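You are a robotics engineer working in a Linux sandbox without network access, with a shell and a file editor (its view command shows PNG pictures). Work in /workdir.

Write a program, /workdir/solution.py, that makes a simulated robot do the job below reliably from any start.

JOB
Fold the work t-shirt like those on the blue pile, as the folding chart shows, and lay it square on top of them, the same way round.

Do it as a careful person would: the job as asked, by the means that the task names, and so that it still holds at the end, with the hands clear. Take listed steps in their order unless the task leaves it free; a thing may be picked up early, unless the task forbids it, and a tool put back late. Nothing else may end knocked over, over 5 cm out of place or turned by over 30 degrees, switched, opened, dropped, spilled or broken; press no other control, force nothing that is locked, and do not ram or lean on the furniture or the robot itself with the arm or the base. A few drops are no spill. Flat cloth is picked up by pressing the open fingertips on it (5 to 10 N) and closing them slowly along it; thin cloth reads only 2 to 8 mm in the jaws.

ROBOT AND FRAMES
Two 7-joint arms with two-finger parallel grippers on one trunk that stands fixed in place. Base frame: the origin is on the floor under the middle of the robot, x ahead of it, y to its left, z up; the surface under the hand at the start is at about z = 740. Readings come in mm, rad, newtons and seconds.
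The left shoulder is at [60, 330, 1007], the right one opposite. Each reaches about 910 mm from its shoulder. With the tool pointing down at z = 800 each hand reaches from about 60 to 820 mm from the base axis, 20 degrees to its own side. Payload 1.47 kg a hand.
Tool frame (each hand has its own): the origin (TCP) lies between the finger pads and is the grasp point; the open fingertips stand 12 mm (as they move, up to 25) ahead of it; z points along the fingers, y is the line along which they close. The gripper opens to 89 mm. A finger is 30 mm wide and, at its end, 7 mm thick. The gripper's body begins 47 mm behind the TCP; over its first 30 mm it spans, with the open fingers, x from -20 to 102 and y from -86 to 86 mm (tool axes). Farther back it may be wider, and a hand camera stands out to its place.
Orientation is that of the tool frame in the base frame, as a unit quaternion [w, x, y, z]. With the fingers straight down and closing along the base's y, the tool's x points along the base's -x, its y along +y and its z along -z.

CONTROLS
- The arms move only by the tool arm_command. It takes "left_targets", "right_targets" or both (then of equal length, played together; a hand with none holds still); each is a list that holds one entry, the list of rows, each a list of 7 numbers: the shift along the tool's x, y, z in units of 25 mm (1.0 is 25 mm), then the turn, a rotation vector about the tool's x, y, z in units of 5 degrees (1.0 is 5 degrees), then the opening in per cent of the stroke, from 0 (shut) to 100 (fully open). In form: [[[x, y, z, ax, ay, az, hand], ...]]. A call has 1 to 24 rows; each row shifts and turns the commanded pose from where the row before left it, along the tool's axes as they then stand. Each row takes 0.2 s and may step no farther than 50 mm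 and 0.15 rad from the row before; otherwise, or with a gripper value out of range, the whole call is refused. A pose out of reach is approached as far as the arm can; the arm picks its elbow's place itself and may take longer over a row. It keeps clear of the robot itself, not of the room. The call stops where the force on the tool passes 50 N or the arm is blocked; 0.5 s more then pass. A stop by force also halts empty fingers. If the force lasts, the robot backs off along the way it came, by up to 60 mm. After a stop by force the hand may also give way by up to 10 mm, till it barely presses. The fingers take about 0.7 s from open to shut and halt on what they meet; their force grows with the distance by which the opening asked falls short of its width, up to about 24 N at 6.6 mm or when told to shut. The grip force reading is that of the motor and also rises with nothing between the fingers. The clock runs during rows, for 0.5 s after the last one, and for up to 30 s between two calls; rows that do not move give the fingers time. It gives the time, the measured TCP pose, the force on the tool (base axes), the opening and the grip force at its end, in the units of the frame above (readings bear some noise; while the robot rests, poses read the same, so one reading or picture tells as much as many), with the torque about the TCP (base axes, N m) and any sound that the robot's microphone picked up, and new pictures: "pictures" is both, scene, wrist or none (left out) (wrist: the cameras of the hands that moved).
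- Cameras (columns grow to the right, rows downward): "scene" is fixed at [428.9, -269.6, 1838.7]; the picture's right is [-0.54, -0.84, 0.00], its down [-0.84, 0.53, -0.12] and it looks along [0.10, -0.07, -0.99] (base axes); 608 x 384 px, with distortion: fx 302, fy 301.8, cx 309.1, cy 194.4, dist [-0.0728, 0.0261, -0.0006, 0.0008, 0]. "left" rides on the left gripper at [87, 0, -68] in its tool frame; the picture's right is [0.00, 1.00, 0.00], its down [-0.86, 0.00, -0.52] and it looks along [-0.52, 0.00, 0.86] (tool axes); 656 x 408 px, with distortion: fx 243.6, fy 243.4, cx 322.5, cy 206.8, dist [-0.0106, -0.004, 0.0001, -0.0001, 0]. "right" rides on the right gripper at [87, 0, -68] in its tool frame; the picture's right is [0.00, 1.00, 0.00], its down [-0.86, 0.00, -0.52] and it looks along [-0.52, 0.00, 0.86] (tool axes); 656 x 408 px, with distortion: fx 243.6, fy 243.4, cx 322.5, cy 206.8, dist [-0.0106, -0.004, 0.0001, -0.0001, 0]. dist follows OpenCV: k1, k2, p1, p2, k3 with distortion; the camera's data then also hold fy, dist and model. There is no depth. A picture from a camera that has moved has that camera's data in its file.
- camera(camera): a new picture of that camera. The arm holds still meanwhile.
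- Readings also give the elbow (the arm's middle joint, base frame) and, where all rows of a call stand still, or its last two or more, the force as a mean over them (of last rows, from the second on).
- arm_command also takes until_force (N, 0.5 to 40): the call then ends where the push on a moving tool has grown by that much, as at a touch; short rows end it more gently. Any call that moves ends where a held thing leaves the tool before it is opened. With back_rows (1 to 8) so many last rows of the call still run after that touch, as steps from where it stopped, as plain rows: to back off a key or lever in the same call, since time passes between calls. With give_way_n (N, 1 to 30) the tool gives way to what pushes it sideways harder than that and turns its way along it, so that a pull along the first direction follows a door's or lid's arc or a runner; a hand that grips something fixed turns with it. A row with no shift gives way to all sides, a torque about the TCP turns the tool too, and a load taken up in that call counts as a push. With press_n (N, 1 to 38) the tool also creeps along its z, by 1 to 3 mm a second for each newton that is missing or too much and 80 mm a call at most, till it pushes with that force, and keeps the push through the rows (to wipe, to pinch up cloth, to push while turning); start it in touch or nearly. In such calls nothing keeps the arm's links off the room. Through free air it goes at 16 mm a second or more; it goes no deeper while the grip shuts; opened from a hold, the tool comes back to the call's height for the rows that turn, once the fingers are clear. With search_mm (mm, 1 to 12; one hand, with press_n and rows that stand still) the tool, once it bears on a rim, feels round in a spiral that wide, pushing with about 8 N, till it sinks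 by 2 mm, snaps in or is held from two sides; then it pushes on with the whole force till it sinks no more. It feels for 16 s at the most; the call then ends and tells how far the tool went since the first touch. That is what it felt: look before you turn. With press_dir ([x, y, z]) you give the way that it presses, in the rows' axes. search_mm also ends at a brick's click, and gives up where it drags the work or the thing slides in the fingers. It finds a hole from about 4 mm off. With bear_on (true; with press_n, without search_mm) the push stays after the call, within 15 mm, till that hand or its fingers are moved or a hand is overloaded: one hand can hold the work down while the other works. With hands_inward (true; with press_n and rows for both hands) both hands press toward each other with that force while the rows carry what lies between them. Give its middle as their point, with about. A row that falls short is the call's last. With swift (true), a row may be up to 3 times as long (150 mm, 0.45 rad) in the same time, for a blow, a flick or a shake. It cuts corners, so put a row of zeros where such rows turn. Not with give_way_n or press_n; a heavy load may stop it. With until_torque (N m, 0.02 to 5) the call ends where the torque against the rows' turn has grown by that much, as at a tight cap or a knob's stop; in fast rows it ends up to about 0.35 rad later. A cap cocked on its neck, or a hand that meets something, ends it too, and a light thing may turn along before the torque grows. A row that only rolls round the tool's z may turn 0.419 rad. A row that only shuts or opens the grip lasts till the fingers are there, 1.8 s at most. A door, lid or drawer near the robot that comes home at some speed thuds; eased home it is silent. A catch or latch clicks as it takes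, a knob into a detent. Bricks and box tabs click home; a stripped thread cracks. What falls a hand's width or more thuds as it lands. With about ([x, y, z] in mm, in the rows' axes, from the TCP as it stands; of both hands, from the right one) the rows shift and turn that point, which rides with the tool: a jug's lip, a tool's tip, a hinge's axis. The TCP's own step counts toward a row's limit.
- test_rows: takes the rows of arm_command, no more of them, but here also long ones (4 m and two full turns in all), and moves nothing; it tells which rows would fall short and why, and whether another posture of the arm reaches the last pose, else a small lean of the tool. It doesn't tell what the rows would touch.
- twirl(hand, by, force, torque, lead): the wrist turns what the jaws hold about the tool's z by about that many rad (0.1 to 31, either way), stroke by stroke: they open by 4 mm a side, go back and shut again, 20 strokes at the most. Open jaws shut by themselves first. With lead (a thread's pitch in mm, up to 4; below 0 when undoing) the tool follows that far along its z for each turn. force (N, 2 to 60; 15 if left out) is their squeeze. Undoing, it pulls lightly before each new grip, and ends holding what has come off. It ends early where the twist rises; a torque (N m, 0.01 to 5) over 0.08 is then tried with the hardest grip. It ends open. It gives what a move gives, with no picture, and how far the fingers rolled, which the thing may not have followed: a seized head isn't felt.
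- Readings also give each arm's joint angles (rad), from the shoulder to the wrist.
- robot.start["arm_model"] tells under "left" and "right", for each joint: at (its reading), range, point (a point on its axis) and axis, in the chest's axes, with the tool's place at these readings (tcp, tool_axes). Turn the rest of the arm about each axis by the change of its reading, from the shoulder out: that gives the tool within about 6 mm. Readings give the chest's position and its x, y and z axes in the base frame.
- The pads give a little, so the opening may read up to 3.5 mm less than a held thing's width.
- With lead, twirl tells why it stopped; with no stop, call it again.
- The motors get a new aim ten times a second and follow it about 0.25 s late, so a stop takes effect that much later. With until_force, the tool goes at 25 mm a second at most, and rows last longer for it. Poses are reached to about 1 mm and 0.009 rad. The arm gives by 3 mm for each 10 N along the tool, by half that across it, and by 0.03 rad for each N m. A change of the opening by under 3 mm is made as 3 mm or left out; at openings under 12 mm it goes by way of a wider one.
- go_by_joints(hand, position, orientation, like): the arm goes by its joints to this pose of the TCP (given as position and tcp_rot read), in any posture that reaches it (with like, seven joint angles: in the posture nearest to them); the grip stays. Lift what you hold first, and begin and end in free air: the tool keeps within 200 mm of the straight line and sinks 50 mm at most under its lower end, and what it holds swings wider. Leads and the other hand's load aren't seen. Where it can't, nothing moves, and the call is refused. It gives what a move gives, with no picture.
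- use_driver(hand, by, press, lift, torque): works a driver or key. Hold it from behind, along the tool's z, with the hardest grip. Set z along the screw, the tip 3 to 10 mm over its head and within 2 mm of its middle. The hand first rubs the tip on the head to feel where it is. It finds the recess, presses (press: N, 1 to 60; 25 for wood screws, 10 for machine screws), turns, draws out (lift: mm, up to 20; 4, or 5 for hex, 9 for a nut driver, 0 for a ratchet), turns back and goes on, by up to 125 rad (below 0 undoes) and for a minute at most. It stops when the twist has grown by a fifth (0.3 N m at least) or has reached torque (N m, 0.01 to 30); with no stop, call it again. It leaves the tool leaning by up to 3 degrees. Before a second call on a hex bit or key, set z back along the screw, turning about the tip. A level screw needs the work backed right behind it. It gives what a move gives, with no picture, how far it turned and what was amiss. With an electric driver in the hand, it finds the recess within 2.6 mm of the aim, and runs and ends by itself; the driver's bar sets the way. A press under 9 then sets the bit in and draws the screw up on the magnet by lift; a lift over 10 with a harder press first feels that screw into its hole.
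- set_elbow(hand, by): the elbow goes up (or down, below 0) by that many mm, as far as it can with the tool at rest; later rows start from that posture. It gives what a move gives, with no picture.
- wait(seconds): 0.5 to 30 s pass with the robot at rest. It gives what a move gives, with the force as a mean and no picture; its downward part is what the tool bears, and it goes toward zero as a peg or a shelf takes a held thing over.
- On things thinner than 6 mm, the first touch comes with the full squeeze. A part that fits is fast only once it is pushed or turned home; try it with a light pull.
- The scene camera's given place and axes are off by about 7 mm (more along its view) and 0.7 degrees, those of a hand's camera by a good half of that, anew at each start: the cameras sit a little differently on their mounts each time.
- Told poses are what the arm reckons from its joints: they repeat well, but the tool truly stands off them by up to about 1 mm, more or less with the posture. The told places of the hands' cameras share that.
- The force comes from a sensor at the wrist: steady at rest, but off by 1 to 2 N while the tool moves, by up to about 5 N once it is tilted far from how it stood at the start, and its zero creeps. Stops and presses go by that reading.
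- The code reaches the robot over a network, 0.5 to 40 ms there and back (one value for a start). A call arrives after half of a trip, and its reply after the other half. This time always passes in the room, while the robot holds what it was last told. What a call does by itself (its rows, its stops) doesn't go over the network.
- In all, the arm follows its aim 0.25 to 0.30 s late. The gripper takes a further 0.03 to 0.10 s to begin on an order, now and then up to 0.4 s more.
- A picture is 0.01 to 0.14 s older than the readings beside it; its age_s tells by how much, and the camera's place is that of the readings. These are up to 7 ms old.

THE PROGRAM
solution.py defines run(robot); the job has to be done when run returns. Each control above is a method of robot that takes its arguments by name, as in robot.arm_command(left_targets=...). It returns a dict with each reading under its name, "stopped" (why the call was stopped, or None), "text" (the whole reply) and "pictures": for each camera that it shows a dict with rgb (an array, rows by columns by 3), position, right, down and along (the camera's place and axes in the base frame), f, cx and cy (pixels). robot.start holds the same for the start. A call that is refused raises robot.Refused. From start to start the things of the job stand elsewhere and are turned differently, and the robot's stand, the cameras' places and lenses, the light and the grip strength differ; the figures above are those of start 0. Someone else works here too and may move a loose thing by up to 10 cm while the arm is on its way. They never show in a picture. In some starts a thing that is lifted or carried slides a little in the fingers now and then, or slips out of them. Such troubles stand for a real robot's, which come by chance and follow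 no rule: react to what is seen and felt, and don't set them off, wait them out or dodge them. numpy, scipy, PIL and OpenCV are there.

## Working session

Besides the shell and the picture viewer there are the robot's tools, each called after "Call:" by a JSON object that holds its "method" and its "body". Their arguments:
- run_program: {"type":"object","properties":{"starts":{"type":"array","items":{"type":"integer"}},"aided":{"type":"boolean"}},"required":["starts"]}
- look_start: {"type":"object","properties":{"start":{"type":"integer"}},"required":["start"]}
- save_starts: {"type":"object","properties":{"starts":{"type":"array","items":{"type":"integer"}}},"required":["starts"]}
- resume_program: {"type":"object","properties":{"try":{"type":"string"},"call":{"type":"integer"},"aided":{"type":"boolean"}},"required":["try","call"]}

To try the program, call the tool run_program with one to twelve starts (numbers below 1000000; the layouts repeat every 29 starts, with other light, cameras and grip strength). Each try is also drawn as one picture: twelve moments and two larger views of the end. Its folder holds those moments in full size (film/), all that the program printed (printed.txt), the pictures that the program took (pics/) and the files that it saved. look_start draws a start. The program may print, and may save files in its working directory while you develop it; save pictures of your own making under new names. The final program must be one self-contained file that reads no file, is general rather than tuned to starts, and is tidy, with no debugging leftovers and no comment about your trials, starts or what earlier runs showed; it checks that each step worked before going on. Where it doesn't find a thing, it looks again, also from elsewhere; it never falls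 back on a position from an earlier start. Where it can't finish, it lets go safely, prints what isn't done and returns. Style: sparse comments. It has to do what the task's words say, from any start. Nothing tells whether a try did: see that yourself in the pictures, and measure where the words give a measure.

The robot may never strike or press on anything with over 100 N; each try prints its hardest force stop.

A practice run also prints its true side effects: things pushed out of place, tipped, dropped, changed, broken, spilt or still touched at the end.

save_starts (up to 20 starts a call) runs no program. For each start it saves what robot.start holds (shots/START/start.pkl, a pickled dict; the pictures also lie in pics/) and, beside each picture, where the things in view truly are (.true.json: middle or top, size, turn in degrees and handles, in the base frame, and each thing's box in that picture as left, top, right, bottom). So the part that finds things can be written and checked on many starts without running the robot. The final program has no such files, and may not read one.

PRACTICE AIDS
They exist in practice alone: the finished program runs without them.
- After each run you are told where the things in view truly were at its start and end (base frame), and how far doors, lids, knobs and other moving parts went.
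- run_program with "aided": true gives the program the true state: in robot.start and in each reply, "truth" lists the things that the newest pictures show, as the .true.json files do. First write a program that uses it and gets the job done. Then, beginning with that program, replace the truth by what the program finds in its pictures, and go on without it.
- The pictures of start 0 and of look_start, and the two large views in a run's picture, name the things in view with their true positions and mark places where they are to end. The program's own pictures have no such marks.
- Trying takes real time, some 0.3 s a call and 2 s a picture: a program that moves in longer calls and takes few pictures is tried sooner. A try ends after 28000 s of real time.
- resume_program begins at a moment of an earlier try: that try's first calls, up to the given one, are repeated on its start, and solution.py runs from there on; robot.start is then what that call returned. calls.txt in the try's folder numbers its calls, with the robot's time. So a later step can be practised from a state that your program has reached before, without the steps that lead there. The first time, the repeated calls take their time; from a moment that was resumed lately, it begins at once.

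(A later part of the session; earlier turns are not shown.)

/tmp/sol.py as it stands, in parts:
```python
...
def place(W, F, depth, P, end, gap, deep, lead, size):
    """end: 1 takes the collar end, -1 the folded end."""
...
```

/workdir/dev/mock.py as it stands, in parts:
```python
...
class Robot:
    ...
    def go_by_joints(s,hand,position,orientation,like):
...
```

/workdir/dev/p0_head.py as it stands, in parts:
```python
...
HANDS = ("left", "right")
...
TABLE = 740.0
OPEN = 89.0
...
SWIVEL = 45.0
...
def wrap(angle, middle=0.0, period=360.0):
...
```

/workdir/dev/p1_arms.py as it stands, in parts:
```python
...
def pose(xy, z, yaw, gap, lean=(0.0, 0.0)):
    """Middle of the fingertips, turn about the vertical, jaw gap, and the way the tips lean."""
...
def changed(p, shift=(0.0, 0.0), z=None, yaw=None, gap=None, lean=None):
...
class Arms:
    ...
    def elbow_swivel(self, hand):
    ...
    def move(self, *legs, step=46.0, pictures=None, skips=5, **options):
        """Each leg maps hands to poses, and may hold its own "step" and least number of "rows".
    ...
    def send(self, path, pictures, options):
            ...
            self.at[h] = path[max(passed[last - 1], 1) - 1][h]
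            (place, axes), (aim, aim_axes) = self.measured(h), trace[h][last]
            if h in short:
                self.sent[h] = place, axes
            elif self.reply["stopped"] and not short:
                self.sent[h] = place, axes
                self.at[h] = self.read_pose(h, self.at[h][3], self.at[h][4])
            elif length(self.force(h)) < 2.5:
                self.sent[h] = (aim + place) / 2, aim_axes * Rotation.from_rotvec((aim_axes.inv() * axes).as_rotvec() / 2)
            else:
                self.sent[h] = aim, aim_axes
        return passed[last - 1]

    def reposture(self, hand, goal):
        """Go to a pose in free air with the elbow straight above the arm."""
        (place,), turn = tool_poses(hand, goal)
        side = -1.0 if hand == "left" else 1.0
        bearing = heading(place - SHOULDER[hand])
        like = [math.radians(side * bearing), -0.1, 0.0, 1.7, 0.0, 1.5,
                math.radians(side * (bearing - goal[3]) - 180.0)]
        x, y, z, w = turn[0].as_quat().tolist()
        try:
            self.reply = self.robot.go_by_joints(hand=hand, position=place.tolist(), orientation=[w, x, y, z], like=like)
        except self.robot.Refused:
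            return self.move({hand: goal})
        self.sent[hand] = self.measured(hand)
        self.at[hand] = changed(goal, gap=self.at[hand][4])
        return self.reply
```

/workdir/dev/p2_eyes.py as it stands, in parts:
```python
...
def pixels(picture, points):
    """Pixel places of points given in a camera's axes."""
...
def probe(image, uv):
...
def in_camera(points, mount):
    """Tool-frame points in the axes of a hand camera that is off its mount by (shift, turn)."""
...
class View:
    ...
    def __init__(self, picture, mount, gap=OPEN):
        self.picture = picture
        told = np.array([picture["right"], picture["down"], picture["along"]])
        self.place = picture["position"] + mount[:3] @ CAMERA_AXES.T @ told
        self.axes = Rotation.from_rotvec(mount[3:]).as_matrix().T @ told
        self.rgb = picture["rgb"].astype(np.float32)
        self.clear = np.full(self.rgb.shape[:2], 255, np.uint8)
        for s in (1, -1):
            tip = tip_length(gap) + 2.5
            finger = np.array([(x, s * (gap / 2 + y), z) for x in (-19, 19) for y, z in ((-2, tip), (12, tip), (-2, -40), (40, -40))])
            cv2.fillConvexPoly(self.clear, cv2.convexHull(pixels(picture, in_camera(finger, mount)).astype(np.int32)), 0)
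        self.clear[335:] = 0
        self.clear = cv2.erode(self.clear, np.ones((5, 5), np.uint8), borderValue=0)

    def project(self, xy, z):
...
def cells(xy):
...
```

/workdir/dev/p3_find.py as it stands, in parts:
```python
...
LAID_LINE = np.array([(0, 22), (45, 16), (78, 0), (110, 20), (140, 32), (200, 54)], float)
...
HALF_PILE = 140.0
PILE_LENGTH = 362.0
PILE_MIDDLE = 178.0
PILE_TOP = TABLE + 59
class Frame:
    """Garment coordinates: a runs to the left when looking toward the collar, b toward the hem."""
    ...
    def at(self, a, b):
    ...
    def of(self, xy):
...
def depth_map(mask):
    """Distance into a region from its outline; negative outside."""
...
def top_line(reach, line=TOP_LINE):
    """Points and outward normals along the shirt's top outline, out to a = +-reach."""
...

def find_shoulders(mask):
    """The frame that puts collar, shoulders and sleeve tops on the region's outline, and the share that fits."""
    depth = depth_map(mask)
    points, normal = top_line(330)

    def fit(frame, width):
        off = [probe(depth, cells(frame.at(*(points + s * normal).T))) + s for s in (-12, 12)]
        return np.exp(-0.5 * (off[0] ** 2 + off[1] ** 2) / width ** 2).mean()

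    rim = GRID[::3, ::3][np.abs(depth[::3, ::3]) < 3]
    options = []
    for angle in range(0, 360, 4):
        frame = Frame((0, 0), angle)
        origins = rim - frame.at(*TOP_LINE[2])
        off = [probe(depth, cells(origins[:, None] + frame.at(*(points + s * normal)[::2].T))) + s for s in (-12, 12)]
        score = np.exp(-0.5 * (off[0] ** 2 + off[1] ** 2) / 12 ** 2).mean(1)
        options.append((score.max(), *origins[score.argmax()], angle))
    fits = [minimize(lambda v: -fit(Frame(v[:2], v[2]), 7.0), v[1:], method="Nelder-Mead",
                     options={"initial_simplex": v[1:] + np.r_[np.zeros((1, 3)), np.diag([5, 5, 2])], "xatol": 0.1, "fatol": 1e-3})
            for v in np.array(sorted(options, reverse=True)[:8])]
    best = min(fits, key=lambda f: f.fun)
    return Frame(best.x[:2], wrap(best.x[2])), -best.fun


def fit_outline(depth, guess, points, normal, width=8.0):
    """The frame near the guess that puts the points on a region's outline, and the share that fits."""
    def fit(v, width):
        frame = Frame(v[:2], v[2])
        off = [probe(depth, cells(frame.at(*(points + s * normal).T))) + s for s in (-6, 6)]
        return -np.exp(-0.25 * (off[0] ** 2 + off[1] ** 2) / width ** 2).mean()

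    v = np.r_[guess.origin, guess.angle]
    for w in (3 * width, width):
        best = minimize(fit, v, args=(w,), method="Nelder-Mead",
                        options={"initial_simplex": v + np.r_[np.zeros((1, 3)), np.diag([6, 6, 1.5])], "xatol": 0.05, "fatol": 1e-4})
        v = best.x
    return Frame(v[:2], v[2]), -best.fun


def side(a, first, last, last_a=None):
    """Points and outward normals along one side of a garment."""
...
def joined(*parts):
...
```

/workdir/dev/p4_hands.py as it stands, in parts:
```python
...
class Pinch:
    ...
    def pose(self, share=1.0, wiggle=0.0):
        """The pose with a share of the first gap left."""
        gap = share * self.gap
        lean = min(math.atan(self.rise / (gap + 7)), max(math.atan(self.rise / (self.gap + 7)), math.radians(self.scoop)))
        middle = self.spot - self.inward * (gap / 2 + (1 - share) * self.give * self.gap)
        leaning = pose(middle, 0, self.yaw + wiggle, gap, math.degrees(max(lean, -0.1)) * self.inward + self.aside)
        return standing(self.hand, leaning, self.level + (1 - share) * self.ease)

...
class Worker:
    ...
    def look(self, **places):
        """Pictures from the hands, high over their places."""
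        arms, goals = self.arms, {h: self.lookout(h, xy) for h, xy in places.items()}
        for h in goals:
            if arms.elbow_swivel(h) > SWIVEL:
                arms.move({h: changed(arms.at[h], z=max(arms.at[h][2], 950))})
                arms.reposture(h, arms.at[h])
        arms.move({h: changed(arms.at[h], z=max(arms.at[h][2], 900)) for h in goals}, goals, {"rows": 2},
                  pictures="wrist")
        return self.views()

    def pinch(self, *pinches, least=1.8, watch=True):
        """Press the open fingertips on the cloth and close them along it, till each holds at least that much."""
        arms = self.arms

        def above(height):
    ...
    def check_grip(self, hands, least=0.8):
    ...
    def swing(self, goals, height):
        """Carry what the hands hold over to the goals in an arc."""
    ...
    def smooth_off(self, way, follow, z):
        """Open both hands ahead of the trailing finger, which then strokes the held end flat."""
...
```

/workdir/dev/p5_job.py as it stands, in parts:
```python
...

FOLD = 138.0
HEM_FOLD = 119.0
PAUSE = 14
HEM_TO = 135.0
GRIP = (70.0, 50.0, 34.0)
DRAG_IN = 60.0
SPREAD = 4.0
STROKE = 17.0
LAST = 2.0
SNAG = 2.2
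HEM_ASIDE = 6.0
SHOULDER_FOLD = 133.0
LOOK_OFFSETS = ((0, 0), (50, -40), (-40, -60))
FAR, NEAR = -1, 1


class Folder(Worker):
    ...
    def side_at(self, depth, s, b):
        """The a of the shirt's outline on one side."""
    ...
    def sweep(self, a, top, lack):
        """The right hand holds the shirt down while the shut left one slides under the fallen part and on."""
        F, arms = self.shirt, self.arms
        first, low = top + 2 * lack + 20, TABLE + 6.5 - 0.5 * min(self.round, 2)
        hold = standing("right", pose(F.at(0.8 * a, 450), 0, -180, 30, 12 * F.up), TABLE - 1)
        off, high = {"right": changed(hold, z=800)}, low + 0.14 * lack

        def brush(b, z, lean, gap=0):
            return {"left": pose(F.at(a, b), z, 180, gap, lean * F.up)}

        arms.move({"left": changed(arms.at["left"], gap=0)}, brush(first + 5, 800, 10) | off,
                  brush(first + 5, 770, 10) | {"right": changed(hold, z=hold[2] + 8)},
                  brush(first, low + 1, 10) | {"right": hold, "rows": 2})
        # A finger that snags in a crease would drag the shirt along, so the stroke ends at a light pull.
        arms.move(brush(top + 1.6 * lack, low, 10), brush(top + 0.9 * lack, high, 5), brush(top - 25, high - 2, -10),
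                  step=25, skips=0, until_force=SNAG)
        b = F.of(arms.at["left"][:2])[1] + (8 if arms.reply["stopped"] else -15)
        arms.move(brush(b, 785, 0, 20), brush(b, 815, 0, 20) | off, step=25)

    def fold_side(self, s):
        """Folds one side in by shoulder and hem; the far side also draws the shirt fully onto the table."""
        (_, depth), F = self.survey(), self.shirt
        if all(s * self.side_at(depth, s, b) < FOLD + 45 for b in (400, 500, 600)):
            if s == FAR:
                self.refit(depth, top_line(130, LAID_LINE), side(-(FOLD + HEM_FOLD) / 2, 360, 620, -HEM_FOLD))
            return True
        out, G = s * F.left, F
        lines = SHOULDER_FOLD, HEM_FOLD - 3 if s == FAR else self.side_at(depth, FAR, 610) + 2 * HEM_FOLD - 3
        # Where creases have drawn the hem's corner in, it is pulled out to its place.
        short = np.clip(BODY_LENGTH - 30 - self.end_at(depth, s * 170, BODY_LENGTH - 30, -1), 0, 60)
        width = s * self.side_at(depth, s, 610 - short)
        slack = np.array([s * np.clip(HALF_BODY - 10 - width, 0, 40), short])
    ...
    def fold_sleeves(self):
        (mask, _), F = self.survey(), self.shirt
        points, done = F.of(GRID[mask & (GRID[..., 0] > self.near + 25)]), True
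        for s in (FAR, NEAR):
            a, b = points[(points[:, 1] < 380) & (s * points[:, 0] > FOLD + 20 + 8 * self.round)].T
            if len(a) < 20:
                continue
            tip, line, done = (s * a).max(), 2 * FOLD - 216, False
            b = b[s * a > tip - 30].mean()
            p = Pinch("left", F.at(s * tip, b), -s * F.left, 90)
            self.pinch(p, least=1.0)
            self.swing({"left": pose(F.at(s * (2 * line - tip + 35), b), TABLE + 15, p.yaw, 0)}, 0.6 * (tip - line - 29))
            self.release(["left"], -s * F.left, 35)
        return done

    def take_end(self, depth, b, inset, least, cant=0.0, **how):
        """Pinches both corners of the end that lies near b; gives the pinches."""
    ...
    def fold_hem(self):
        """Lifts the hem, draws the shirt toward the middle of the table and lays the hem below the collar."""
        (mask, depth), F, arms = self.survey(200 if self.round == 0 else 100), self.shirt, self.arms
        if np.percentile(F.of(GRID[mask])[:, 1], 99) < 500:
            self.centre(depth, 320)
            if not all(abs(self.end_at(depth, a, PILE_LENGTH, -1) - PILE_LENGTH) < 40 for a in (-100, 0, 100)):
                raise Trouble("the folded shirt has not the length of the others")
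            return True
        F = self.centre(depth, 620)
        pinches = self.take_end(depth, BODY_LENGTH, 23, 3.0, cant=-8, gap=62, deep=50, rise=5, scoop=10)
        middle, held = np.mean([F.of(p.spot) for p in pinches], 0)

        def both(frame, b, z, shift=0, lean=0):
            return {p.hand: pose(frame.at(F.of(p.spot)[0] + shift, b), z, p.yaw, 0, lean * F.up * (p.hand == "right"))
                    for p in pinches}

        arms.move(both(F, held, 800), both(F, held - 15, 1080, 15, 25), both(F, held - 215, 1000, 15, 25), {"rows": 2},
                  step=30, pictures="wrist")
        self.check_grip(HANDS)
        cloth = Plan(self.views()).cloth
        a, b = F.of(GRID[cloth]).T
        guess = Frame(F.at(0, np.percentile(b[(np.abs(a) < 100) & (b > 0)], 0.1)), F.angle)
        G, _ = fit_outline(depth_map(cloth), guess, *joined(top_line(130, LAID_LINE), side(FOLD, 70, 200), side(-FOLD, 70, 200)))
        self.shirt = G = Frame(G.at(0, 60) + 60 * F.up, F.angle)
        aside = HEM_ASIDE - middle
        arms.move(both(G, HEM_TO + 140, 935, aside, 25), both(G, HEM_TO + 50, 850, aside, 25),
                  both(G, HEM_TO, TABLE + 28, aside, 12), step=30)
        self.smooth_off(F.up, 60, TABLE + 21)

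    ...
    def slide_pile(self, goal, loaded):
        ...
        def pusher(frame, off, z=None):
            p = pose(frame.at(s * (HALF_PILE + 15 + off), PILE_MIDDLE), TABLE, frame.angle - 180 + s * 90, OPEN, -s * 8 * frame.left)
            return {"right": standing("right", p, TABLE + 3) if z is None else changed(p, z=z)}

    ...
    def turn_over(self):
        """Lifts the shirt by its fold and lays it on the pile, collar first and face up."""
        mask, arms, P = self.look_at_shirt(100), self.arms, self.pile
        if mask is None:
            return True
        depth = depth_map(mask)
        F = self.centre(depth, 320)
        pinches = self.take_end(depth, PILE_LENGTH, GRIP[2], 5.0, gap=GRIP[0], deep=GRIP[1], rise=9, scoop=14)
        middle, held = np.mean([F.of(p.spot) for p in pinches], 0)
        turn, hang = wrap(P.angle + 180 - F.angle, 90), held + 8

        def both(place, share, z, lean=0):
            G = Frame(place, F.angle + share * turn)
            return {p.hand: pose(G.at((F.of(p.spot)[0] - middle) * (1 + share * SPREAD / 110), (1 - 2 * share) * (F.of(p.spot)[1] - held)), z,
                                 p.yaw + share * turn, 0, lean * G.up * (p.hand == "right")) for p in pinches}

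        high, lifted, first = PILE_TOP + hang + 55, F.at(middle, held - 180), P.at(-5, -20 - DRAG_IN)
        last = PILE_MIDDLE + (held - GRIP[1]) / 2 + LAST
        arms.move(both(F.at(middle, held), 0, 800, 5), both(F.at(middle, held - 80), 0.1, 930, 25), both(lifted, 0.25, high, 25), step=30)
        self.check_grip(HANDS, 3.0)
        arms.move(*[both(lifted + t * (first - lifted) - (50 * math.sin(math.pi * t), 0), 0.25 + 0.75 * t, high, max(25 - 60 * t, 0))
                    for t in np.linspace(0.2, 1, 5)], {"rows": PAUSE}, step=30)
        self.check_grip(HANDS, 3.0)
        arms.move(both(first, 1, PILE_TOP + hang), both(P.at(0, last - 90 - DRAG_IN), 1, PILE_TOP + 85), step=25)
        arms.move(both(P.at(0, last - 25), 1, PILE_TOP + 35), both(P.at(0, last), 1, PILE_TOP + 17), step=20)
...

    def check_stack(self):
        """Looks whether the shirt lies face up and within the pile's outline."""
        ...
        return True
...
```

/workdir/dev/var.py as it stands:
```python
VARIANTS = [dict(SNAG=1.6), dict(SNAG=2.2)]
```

```bash
cd /workdir/dev; mkdir -p old/v48; cp p0_head.py p1_arms.py p2_eyes.py p3_find.py p4_hands.py p5_job.py dbg.py old/v48/; python3 hm.py 048 2>&1 | tail -20; awk 'length>120{print FILENAME": "FNR": "length}' p0_head.py p1_arms.py p2_eyes.py p3_find.py p4_hands.py p5_job.py
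```

```text
048_start1165 good 0.99 q 0.60 [12. 20. 23. 33. 45. 56.] true top 39.0 bump 33.0
048_start1166 good 0.99 q 0.57 [ 9. 20. 24. 33. 37. 56.] true top 38.0 bump 32.0
048_start1167 good 1.00 q 0.67 [ 5. 17. 24. 33. 51. 56.] true top 37.0 bump 32.0
048_start1168 good 1.00 q 0.63 [ 8. 17. 21. 33. 37. 56.] true top 38.0 bump 35.0
048_start1169 good 1.00 q 0.67 [ 8. 19. 24. 33. 37. 48.] true top 37.0 bump 24.0
048_start1170 good 1.00 q 0.64 [ 8. 18. 25. 38. 42. 56.] true top 41.0 bump 31.0
048_start1171 good 1.00 q 0.66 [ 9. 16. 24. 32. 33. 34.] true top 35.0 bump 10.0
048_start1172 good 1.00 q 0.60 [10. 20. 24. 32. 52. 56.] true top 37.0 bump 32.0
048_start1173 good 1.00 q 0.61 [15. 22. 27. 34. 51. 56.] true top 35.0 bump 29.0
048_start1174 good 0.99 q 0.62 [15. 22. 26. 36. 39. 56.] true top 41.0 bump 30.0
048_start1175 good 1.00 q 0.62 [14. 20. 24. 31. 54. 56.] true top 36.0 bump 32.0
048_start1176 good 0.93 q 0.43 [11. 21. 26. 36. 54. 56.] true top 39.0 bump 30.0
p1_arms.py: 164: 122
p1_arms.py: 178: 121
p2_eyes.py: 71: 134
p2_eyes.py: 72: 121
p3_find.py: 93: 131
p3_find.py: 109: 133
p4_hands.py: 31: 122
p5_job.py: 228: 121
p5_job.py: 264: 129
p5_job.py: 299: 133
p5_job.py: 331: 142
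p5_job.py: 336: 138
p5_job.py: 338: 133
```

View /workdir/v/a.png

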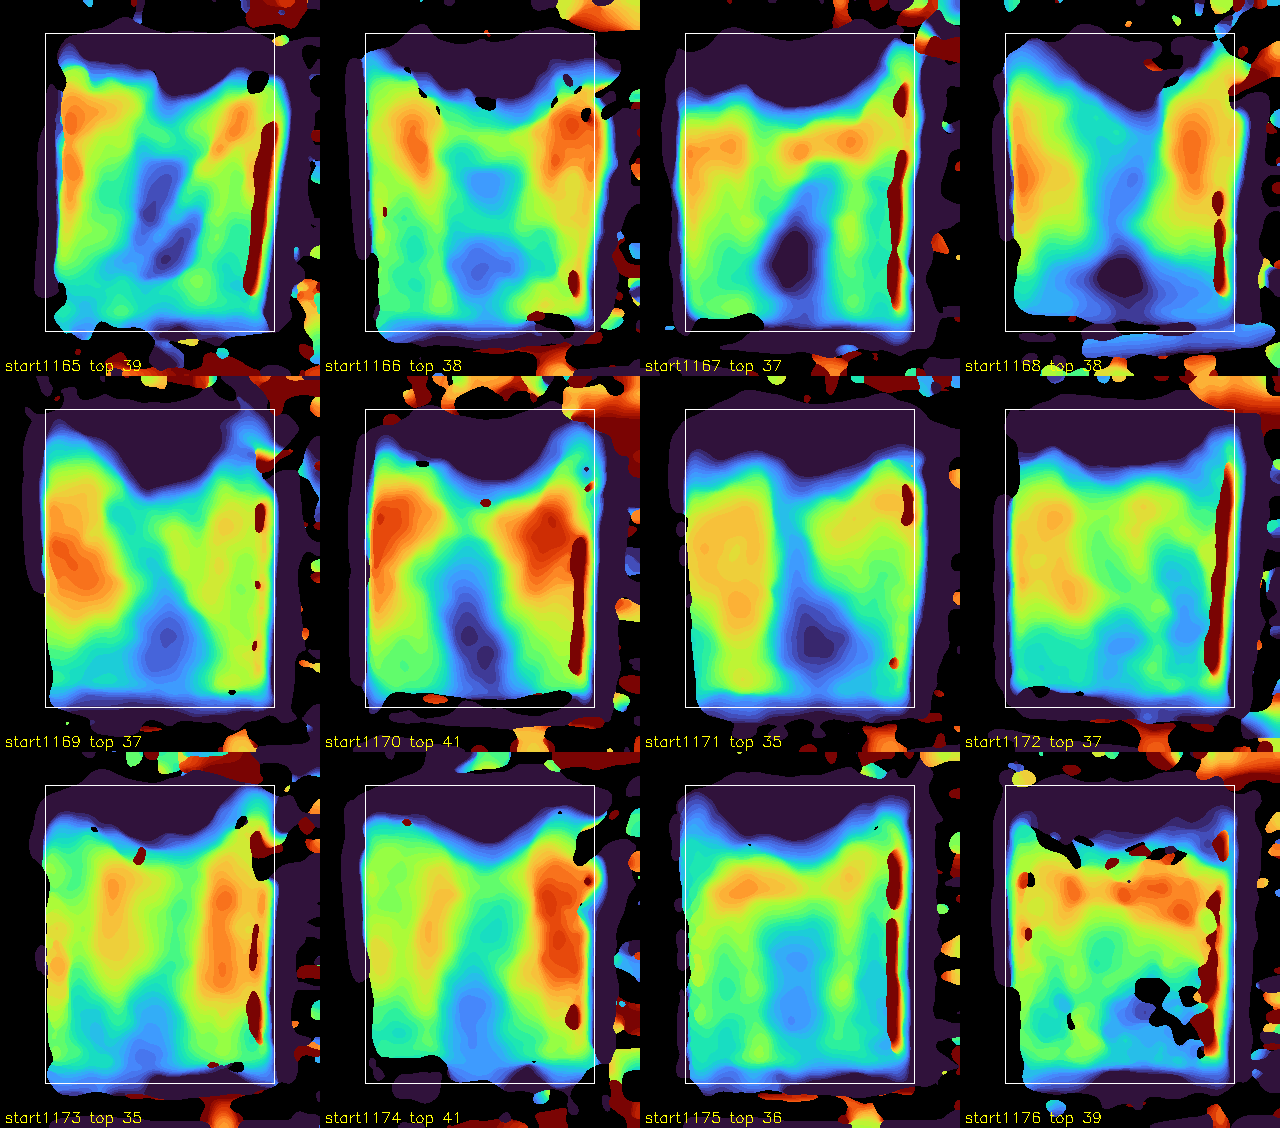

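```bash
cd /workdir/dev; cat > /tmp/ed.py <<'EOF'
import re
def sub(f, old, new, n=1):
    s = open(f).read()
    assert s.count(old) >= 1, (f, old)
    assert n == 0 or s.count(old) == n, (f, old, s.count(old))
    open(f, "w").write(s.replace(old, new))

# ---- arms
sub("p1_arms.py", """                self.sent[h] = (aim + place) / 2, aim_axes * Rotation.from_rotvec((aim_axes.inv() * axes).as_rotvec() / 2)
""", """                halfway = Rotation.from_rotvec((aim_axes.inv() * axes).as_rotvec() / 2)
                self.sent[h] = (aim + place) / 2, aim_axes * halfway
""")
sub("p1_arms.py", """            self.reply = self.robot.go_by_joints(hand=hand, position=place.tolist(), orientation=[w, x, y, z], like=like)
""", """            self.reply = self.robot.go_by_joints(hand=hand, position=place.tolist(), orientation=[w, x, y, z],
                                                 like=like)
""")
# ---- eyes
sub("p2_eyes.py", """            finger = np.array([(x, s * (gap / 2 + y), z) for x in (-19, 19) for y, z in ((-2, tip), (12, tip), (-2, -40), (40, -40))])
            cv2.fillConvexPoly(self.clear, cv2.convexHull(pixels(picture, in_camera(finger, mount)).astype(np.int32)), 0)
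""", """            finger = np.array([(x, s * (gap / 2 + y), z)
                               for x in (-19, 19) for y, z in ((-2, tip), (12, tip), (-2, -40), (40, -40))])
            corners = pixels(picture, in_camera(finger, mount)).astype(np.int32)
            cv2.fillConvexPoly(self.clear, cv2.convexHull(corners), 0)
""")
# ---- find
sub("p3_find.py", """def find_shoulders(mask):""", """def best_frame(fit, start, steps, fine):
    \"\"\"The frame near a start that a function likes best, and that function's value.\"\"\"
    v = np.r_[start.origin, start.angle]
    best = minimize(lambda v: -fit(Frame(v[:2], v[2])), v, method="Nelder-Mead",
                    options={"initial_simplex": np.vstack([v, v + np.diag(steps)]), "xatol": fine, "fatol": fine / 500})
    return Frame(best.x[:2], best.x[2]), -best.fun


def find_shoulders(mask):""")
sub("p3_find.py", """    def fit(frame, width):
        off = [probe(depth, cells(frame.at(*(points + s * normal).T))) + s for s in (-12, 12)]
        return np.exp(-0.5 * (off[0] ** 2 + off[1] ** 2) / width ** 2).mean()
""", """    def fit(frame):
        off = [probe(depth, cells(frame.at(*(points + s * normal).T))) + s for s in (-12, 12)]
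        return np.exp(-0.5 * (off[0] ** 2 + off[1] ** 2) / 7 ** 2).mean()
""")
sub("p3_find.py", """    fits = [minimize(lambda v: -fit(Frame(v[:2], v[2]), 7.0), v[1:], method="Nelder-Mead",
                     options={"initial_simplex": v[1:] + np.r_[np.zeros((1, 3)), np.diag([5, 5, 2])], "xatol": 0.1, "fatol": 1e-3})
            for v in np.array(sorted(options, reverse=True)[:8])]
    best = min(fits, key=lambda f: f.fun)
    return Frame(best.x[:2], wrap(best.x[2])), -best.fun
""", """    fits = [best_frame(fit, Frame((x, y), angle), (5, 5, 2), 0.1) for _, x, y, angle in sorted(options)[-8:]]
    frame, share = max(fits, key=lambda f: f[1])
    return Frame(frame.origin, wrap(frame.angle)), share
""")
sub("p3_find.py", """    def fit(v, width):
        frame = Frame(v[:2], v[2])
        off = [probe(depth, cells(frame.at(*(points + s * normal).T))) + s for s in (-6, 6)]
        return -np.exp(-0.25 * (off[0] ** 2 + off[1] ** 2) / width ** 2).mean()

    v = np.r_[guess.origin, guess.angle]
    for w in (3 * width, width):
        best = minimize(fit, v, args=(w,), method="Nelder-Mead",
                        options={"initial_simplex": v + np.r_[np.zeros((1, 3)), np.diag([6, 6, 1.5])], "xatol": 0.05, "fatol": 1e-4})
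        v = best.x
    return Frame(v[:2], v[2]), -best.fun
""", """    def fit(frame, width):
        off = [probe(depth, cells(frame.at(*(points + s * normal).T))) + s for s in (-6, 6)]
        return np.exp(-0.25 * (off[0] ** 2 + off[1] ** 2) / width ** 2).mean()

    rough, _ = best_frame(lambda frame: fit(frame, 3 * width), guess, (6, 6, 1.5), 0.05)
    return best_frame(lambda frame: fit(frame, width), rough, (6, 6, 1.5), 0.05)
""")
# ---- hands
sub("p4_hands.py", """        lean = min(math.atan(self.rise / (gap + 7)), max(math.atan(self.rise / (self.gap + 7)), math.radians(self.scoop)))
""", """        most = max(math.atan(self.rise / (self.gap + 7)), math.radians(self.scoop))
        lean = min(math.atan(self.rise / (gap + 7)), most)
""")
sub("p4_hands.py", """        for h in goals:
            if arms.elbow_swivel(h) > SWIVEL:
                arms.move({h: changed(arms.at[h], z=max(arms.at[h][2], 950))})
                arms.reposture(h, arms.at[h])
        arms.move({h: changed(arms.at[h], z=max(arms.at[h][2], 900)) for h in goals}, goals, {"rows": 2},
                  pictures="wrist")
        return self.views()
""", """        arms.move({h: changed(arms.at[h], z=max(arms.at[h][2], 900)) for h in goals}, goals, {"rows": 2},
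                  pictures="wrist")
        views = self.views()
        for h in goals:
            if arms.elbow_swivel(h) > SWIVEL:
                arms.reposture(h, goals[h])
        return views
""")
EOF
python3 /tmp/ed.py; grep -n "swivel" /workdir/runs/048_start116[5-8]/log.txt | head -60
```

```text
/workdir/runs/048_start1165/log.txt:3:swivel {'right': 1, 'left': 21}
/workdir/runs/048_start1165/log.txt:4:swivel after {'right': 1, 'left': 21}
/workdir/runs/048_start1165/log.txt:5:swivel {'left': 21, 'right': 1}
/workdir/runs/048_start1165/log.txt:6:swivel after {'left': 10, 'right': 18}
/workdir/runs/048_start1165/log.txt:10:swivel {'left': 33, 'right': 46}
/workdir/runs/048_start1165/log.txt:11:swivel after {'left': 44, 'right': 6}
/workdir/runs/048_start1165/log.txt:16:swivel {'left': 57, 'right': 3}
/workdir/runs/048_start1165/log.txt:17:swivel after {'left': 37, 'right': 0}
/workdir/runs/048_start1165/log.txt:23:swivel {'left': 36, 'right': 14}
/workdir/runs/048_start1165/log.txt:24:swivel after {'left': 45, 'right': 8}
/workdir/runs/048_start1165/log.txt:30:swivel {'left': 31, 'right': 4}
/workdir/runs/048_start1165/log.txt:31:swivel after {'left': 37, 'right': 3}
/workdir/runs/048_start1165/log.txt:35:swivel {'left': 25, 'right': 3}
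/workdir/runs/048_start1165/log.txt:36:swivel after {'left': 30, 'right': 3}
/workdir/runs/048_start1165/log.txt:42:swivel {'left': 3, 'right': 31}
/workdir/runs/048_start1165/log.txt:43:swivel after {'left': 11, 'right': 59}
/workdir/runs/048_start1165/log.txt:46:swivel {'right': 24}
/workdir/runs/048_start1165/log.txt:47:swivel after {'right': 25}
/workdir/runs/048_start1165/log.txt:50:swivel {'right': 25}
/workdir/runs/048_start1165/log.txt:51:swivel after {'right': 24}
/workdir/runs/048_start1165/log.txt:54:swivel {'right': 1}
/workdir/runs/048_start1165/log.txt:55:swivel after {'right': 1}
/workdir/runs/048_start1165/log.txt:59:swivel {'left': 11, 'right': 1}
/workdir/runs/048_start1165/log.txt:60:swivel after {'left': 11, 'right': 13}
/workdir/runs/048_start1165/log.txt:66:swivel {'left': 0, 'right': 6}
/workdir/runs/048_start1165/log.txt:67:swivel after {'left': 25, 'right': 28}
/workdir/runs/048_start1165/log.txt:69:swivel {'right': 28}
/workdir/runs/048_start1165/log.txt:70:swivel after {'right': 16}
/workdir/runs/048_start1165/log.txt:78:swivel {'right': 29}
/workdir/runs/048_start1165/log.txt:79:swivel after {'right': 8}
/workdir/runs/048_start1165/log.txt:86:swivel {'right': 8}
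/workdir/runs/048_start1165/log.txt:87:swivel after {'right': 8}
/workdir/runs/048_start1166/log.txt:3:swivel {'right': 1, 'left': 19}
/workdir/runs/048_start1166/log.txt:4:swivel after {'right': 1, 'left': 19}
/workdir/runs/048_start1166/log.txt:5:swivel {'left': 19, 'right': 1}
/workdir/runs/048_start1166/log.txt:6:swivel after {'left': 7, 'right': 18}
/workdir/runs/048_start1166/log.txt:10:swivel {'left': 28, 'right': 47}
/workdir/runs/048_start1166/log.txt:11:swivel after {'left': 42, 'right': 8}
/workdir/runs/048_start1166/log.txt:17:swivel {'left': 43, 'right': 13}
/workdir/runs/048_start1166/log.txt:18:swivel after {'left': 72, 'right': 22}
/workdir/runs/048_start1166/log.txt:22:swivel {'left': 61, 'right': 19}
/workdir/runs/048_start1166/log.txt:23:swivel after {'left': 3, 'right': 28}
/workdir/runs/048_start1166/log.txt:29:swivel {'left': 7, 'right': 45}
/workdir/runs/048_start1166/log.txt:30:swivel after {'left': 3, 'right': 47}
/workdir/runs/048_start1166/log.txt:36:swivel {'left': 19, 'right': 30}
/workdir/runs/048_start1166/log.txt:37:swivel after {'left': 12, 'right': 33}
/workdir/runs/048_start1166/log.txt:43:swivel {'left': 12, 'right': 32}
/workdir/runs/048_start1166/log.txt:44:swivel after {'left': 11, 'right': 32}
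/workdir/runs/048_start1166/log.txt:50:swivel {'left': 3, 'right': 129}
/workdir/runs/048_start1166/log.txt:51:swivel after {'left': 10, 'right': 125}
/workdir/runs/048_start1166/log.txt:54:swivel {'right': 12}
/workdir/runs/048_start1166/log.txt:55:swivel after {'right': 12}
/workdir/runs/048_start1166/log.txt:58:swivel {'right': 12}
/workdir/runs/048_start1166/log.txt:59:swivel after {'right': 12}
/workdir/runs/048_start1166/log.txt:62:swivel {'right': 2}
/workdir/runs/048_start1166/log.txt:63:swivel after {'right': 8}
/workdir/runs/048_start1166/log.txt:67:swivel {'left': 10, 'right': 8}
/workdir/runs/048_start1166/log.txt:68:swivel after {'left': 10, 'right': 5}
/workdir/runs/048_start1166/log.txt:74:swivel {'left': 4, 'right': 13}
/workdir/runs/048_start1166/log.txt:75:swivel after {'left': 29, 'right': 30}
```

```bash
cd /workdir/dev; cat > /tmp/ed2.py <<'EOF'
exec(open("/tmp/ed.py").read().split("# ---- arms")[0])
f = "p5_job.py"
sub(f, """FOLD = 138.0
HEM_FOLD = 119.0
PAUSE = 14
HEM_TO = 135.0
GRIP = (70.0, 50.0, 34.0)
DRAG_IN = 60.0
SPREAD = 4.0
STROKE = 17.0
LAST = 2.0
SNAG = 2.2
HEM_ASIDE = 6.0
SHOULDER_FOLD = 133.0
LOOK_OFFSETS = ((0, 0), (50, -40), (-40, -60))
FAR, NEAR = -1, 1
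""", """# Half the folded shirt's width, and how far from its middle the sides are creased at shoulder and hem.
FOLD = 138.0
SHOULDER_FOLD = 133.0
HEM_FOLD = 119.0
FAR, NEAR = -1, 1
LOOK_OFFSETS = ((0, 0), (50, -40), (-40, -60))
""")
sub(f, "until_force=SNAG", "until_force=1.8")
sub(f, """        if all(s * self.side_at(depth, s, b) < FOLD + 45 for b in (400, 500, 600)):
""", """        if self.round and all(s * self.side_at(depth, s, b) < FOLD + 45 for b in (400, 500, 600)):
""")
sub(f, """            self.swing({"left": pose(F.at(s * (2 * line - tip + 35), b), TABLE + 15, p.yaw, 0)}, 0.6 * (tip - line - 29))
""", """            goal = pose(F.at(s * (2 * line - tip + 35), b), TABLE + 15, p.yaw, 0)
            self.swing({"left": goal}, 0.6 * (tip - line - 29))
""")
sub(f, """        G, _ = fit_outline(depth_map(cloth), guess, *joined(top_line(130, LAID_LINE), side(FOLD, 70, 200), side(-FOLD, 70, 200)))
        self.shirt = G = Frame(G.at(0, 60) + 60 * F.up, F.angle)
        aside = HEM_ASIDE - middle
        arms.move(both(G, HEM_TO + 140, 935, aside, 25), both(G, HEM_TO + 50, 850, aside, 25),
                  both(G, HEM_TO, TABLE + 28, aside, 12), step=30)
""", """        shoulders = joined(top_line(130, LAID_LINE), side(FOLD, 70, 200), side(-FOLD, 70, 200))
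        G, _ = fit_outline(depth_map(cloth), guess, *shoulders)
        self.shirt = G = Frame(G.at(0, 60) + 60 * F.up, F.angle)
        aside = 6 - middle
        arms.move(both(G, 275, 935, aside, 25), both(G, 185, 850, aside, 25), both(G, 135, TABLE + 28, aside, 12),
                  step=30)
""")
sub(f, """            p = pose(frame.at(s * (HALF_PILE + 15 + off), PILE_MIDDLE), TABLE, frame.angle - 180 + s * 90, OPEN, -s * 8 * frame.left)
""", """            beside = frame.at(s * (HALF_PILE + 15 + off), PILE_MIDDLE)
            p = pose(beside, TABLE, frame.angle - 180 + s * 90, OPEN, -s * 8 * frame.left)
""")
s = open(f).read()
i, j = s.index("        pinches = self.take_end(depth, PILE_LENGTH"), s.index("    def check_stack")
s = s[:i] + '''        pinches = self.take_end(depth, PILE_LENGTH, 34, 5.0, gap=70, deep=50, rise=9, scoop=14)
        middle, held = np.mean([F.of(p.spot) for p in pinches], 0)
        turn, hang = wrap(P.angle + 180 - F.angle, 90), held + 8

        def both(place, share, z, lean=0):
            """Both hands with a share of the turn made; they part a little to keep the fold taut."""
            G, poses = Frame(place, F.angle + share * turn), {}
            for p in pinches:
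                a, b = (F.of(p.spot) - (middle, held)) * (1 + 0.036 * share, 1 - 2 * share)
                poses[p.hand] = pose(G.at(a, b), z, p.yaw + share * turn, 0, lean * G.up * (p.hand == "right"))
            return poses

        high, lifted, first = PILE_TOP + hang + 55, F.at(middle, held - 180), P.at(-5, -80)
        last = PILE_MIDDLE + held / 2 - 23
        arms.move(both(F.at(middle, held), 0, 800, 5), both(F.at(middle, held - 80), 0.1, 930, 25),
                  both(lifted, 0.25, high, 25), step=30)
        self.check_grip(HANDS, 3.0)
        carry = [both(lifted + t * (first - lifted) - (50 * math.sin(math.pi * t), 0), 0.25 + 0.75 * t, high,
                      max(25 - 60 * t, 0)) for t in np.linspace(0.2, 1, 5)]
        arms.move(*carry, {"rows": SWAY_ROWS}, step=30)
        self.check_grip(HANDS, 3.0)
        # The collar is lowered beyond the pile and drawn onto it, so that it ends flat.
        arms.move(both(first, 1, PILE_TOP + hang), both(P.at(0, last - 150), 1, PILE_TOP + 85), step=25)
        arms.move(both(P.at(0, last - 25), 1, PILE_TOP + 35), both(P.at(0, last), 1, PILE_TOP + 17), step=20)
        self.smooth_off(-P.up, 65, PILE_TOP + 17)

''' + s[j:]
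s = s.replace("FAR, NEAR = -1, 1\n", "FAR, NEAR = -1, 1\nSWAY_ROWS = 14\n")
open(f, "w").write(s)
EOF
python3 /tmp/ed2.py; echo "VARIANTS = [dict()]" > var.py; ./b.sh; awk 'length>120{print FILENAME": "FNR": "length}' p0_head.py p1_arms.py p2_eyes.py p3_find.py p4_hands.py p5_job.py; N=80 ./m.sh "['000','005','006','009','020','028','034','046','055','056','064','070','076','080','084','086','087','096','097','101','112','113','116','123','125']" 2>&1 | tail -60; which pyflakes flake8 pylint
```

```text
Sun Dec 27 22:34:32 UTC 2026
-- fold_side -1 t=69
corner -1 666 -235
pinch [([696.0, 380.0], 0), ([690.0, -105.0], 0)]
swivel {'left': 0, 'right': 0}
swivel after {'left': 0, 'right': 0}
refit [570. 519.] 86.6 0.94
-- fold_side 1 t=84
corner 1 668 253
pinch [([358.0, 407.0], 0), ([316.0, -76.0], 0)]
swivel {'left': 0, 'right': 0}
swivel after {'left': 0, 'right': 0}
-- fold_sleeves t=97
pinch [([708.0, 338.0], 0)]
pinch [([400.0, 372.0], 0)]
swivel {'left': 0, 'right': 0}
swivel after {'left': 0, 'right': 0}
-- fold_hem t=120
centre [571. 518.] 85.1 [[135, -140], [135, -136], [139, -139], [137, -130], [129, -142]] [679, 676, 676]
pinch [([413.0, -97.0], 0), ([636.0, -119.0], -20)]
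swivel {'left': 0, 'right': 0}
swivel after {'left': 0, 'right': 0}
centre [564. 390.] 83.1 [[137, -140], [134, -135], [143, -142]] [358, 363, 353]
-- fetch_pile t=140
swivel {'right': 0}
swivel after {'right': 0}
pile (([ 470., -557.]), (5.4)) 0.9
   true [] extent [-139.  139.]
swivel {'right': 0}
swivel after {'right': 0}
pile (([ 470., -557.]), (5.4)) 0.9
   true [] extent [-139.  139.]
swivel {'right': 0}
swivel after {'right': 0}
pile (([ 461., -224.]), (6.9)) 0.91
   true [] extent [-139.  139.]
-- turn_over t=162
swivel {'left': 0, 'right': 0}
swivel after {'left': 0, 'right': 0}
centre [564. 390.] 83.3 [[137, -140], [135, -137], [143, -141]] [358, 362, 353]
pinch [([419.0, 104.0], 0), ([635.0, 73.0], 0)]
swivel {'left': 0, 'right': 0}
swivel after {'left': 0, 'right': 0}
-- slide_pile True t=194
swivel {'right': 0}
swivel after {'right': 0}
pile (([ 451., -222.]), (8.0)) 0.76
   true [] extent [-148.  147.]
   P {"tag": "on pile", "position": [460.8, -214.0, 1289.2]}
LET GO k_at_pile(loaded), self.arms
                        ~~~~~~~~~~~~~~~~~^^^^^^^^
  File "/workdir/solution.py", line 1056, in g
    if after: after(self, r, *a, **k)
              ~~~~~^^^^^^^^^^^^^^^^^^
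  File "/workdir/solution.py", line 1091, in after_pile
    log("   S", json.dumps(np.(A.reply["pictures"]["right"]["position"]).tolist()))
                                    ~~~~~~~~~~~~~~~~~~~^^^^^^^^^
KeyError: 'right'

Stopped: 'right'. Not done: slide the pile back to its place.
mock time 201which: no pyflakes in (/usr/local/sbin:/usr/local/bin:/usr/sbin:/usr/bin:/sbin:/bin)
which: no flake8 in (/usr/local/sbin:/usr/local/bin:/usr/sbin:/usr/bin:/sbin:/bin)
which: no pylint in (/usr/local/sbin:/usr/local/bin:/usr/sbin:/usr/bin:/sbin:/bin)
```

```bash
cd /workdir/dev; cat > f.sh <<'EOF'
#!/bin/bash
cd /workdir/dev; ./mk.sh p0_head.py p1_arms.py p2_eyes.py p3_find.py p4_hands.py p5_job.py
EOF
chmod +x f.sh; ./f.sh; wc -l ../solution.py; grep -n "open(\|log(\|truth" ../solution.py; tail -25 ../solution.py; python3 -c "
for s in range(1177,1189): print(s, s%29, end='; ')"
```

```text
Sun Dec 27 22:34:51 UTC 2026
1017 ../solution.py
272:    soft, sharp = cv2.GaussianBlur(np.log(light + 8), (0, 0), 1.5), cv2.GaussianBlur(light, (0, 0), 0.7)
400:    red = np.where(plan.seen & ~plan.cloth, np.log(plan.rgb[..., 0] + 10), np.nan)
        for k, (_, *step) in enumerate(steps):
            try:
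                self.achieve(*step)
            except Exception as trouble:
                print(f"Stopped: {trouble}. Not done: {'; '.join(what for what, *_ in steps[k:])}.")
                with suppress(Exception):
                    self.let_go()
                return False
        return True


def run(robot):
    folder = Folder(robot)
    done = folder.work(("lay the shirt out face down", folder.spread),
                       ("brush its shoulders flat", folder.open_shoulders),
                       ("fold the far side in", folder.fold_side, FAR),
                       ("fold the near side in", folder.fold_side, NEAR),
                       ("fold the sleeves in", folder.fold_sleeves),
                       ("fold the hem up", folder.fold_hem),
                       ("bring the pile within reach", folder.fetch_pile),
                       ("turn the shirt over onto the pile", folder.turn_over))
    if folder.home is not None:
        done &= folder.work(("slide the pile back to its place", folder.slide_pile, folder.home, done))
    if done and folder.work(("lay the shirt square and face up", folder.check_stack)):
        print("The shirt lies folded on the pile.")
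1177 17; 1178 18; 1179 19; 1180 20; 1181 21; 1182 22; 1183 23; 1184 24; 1185 25; 1186 26; 1187 27; 1188 28; 
```

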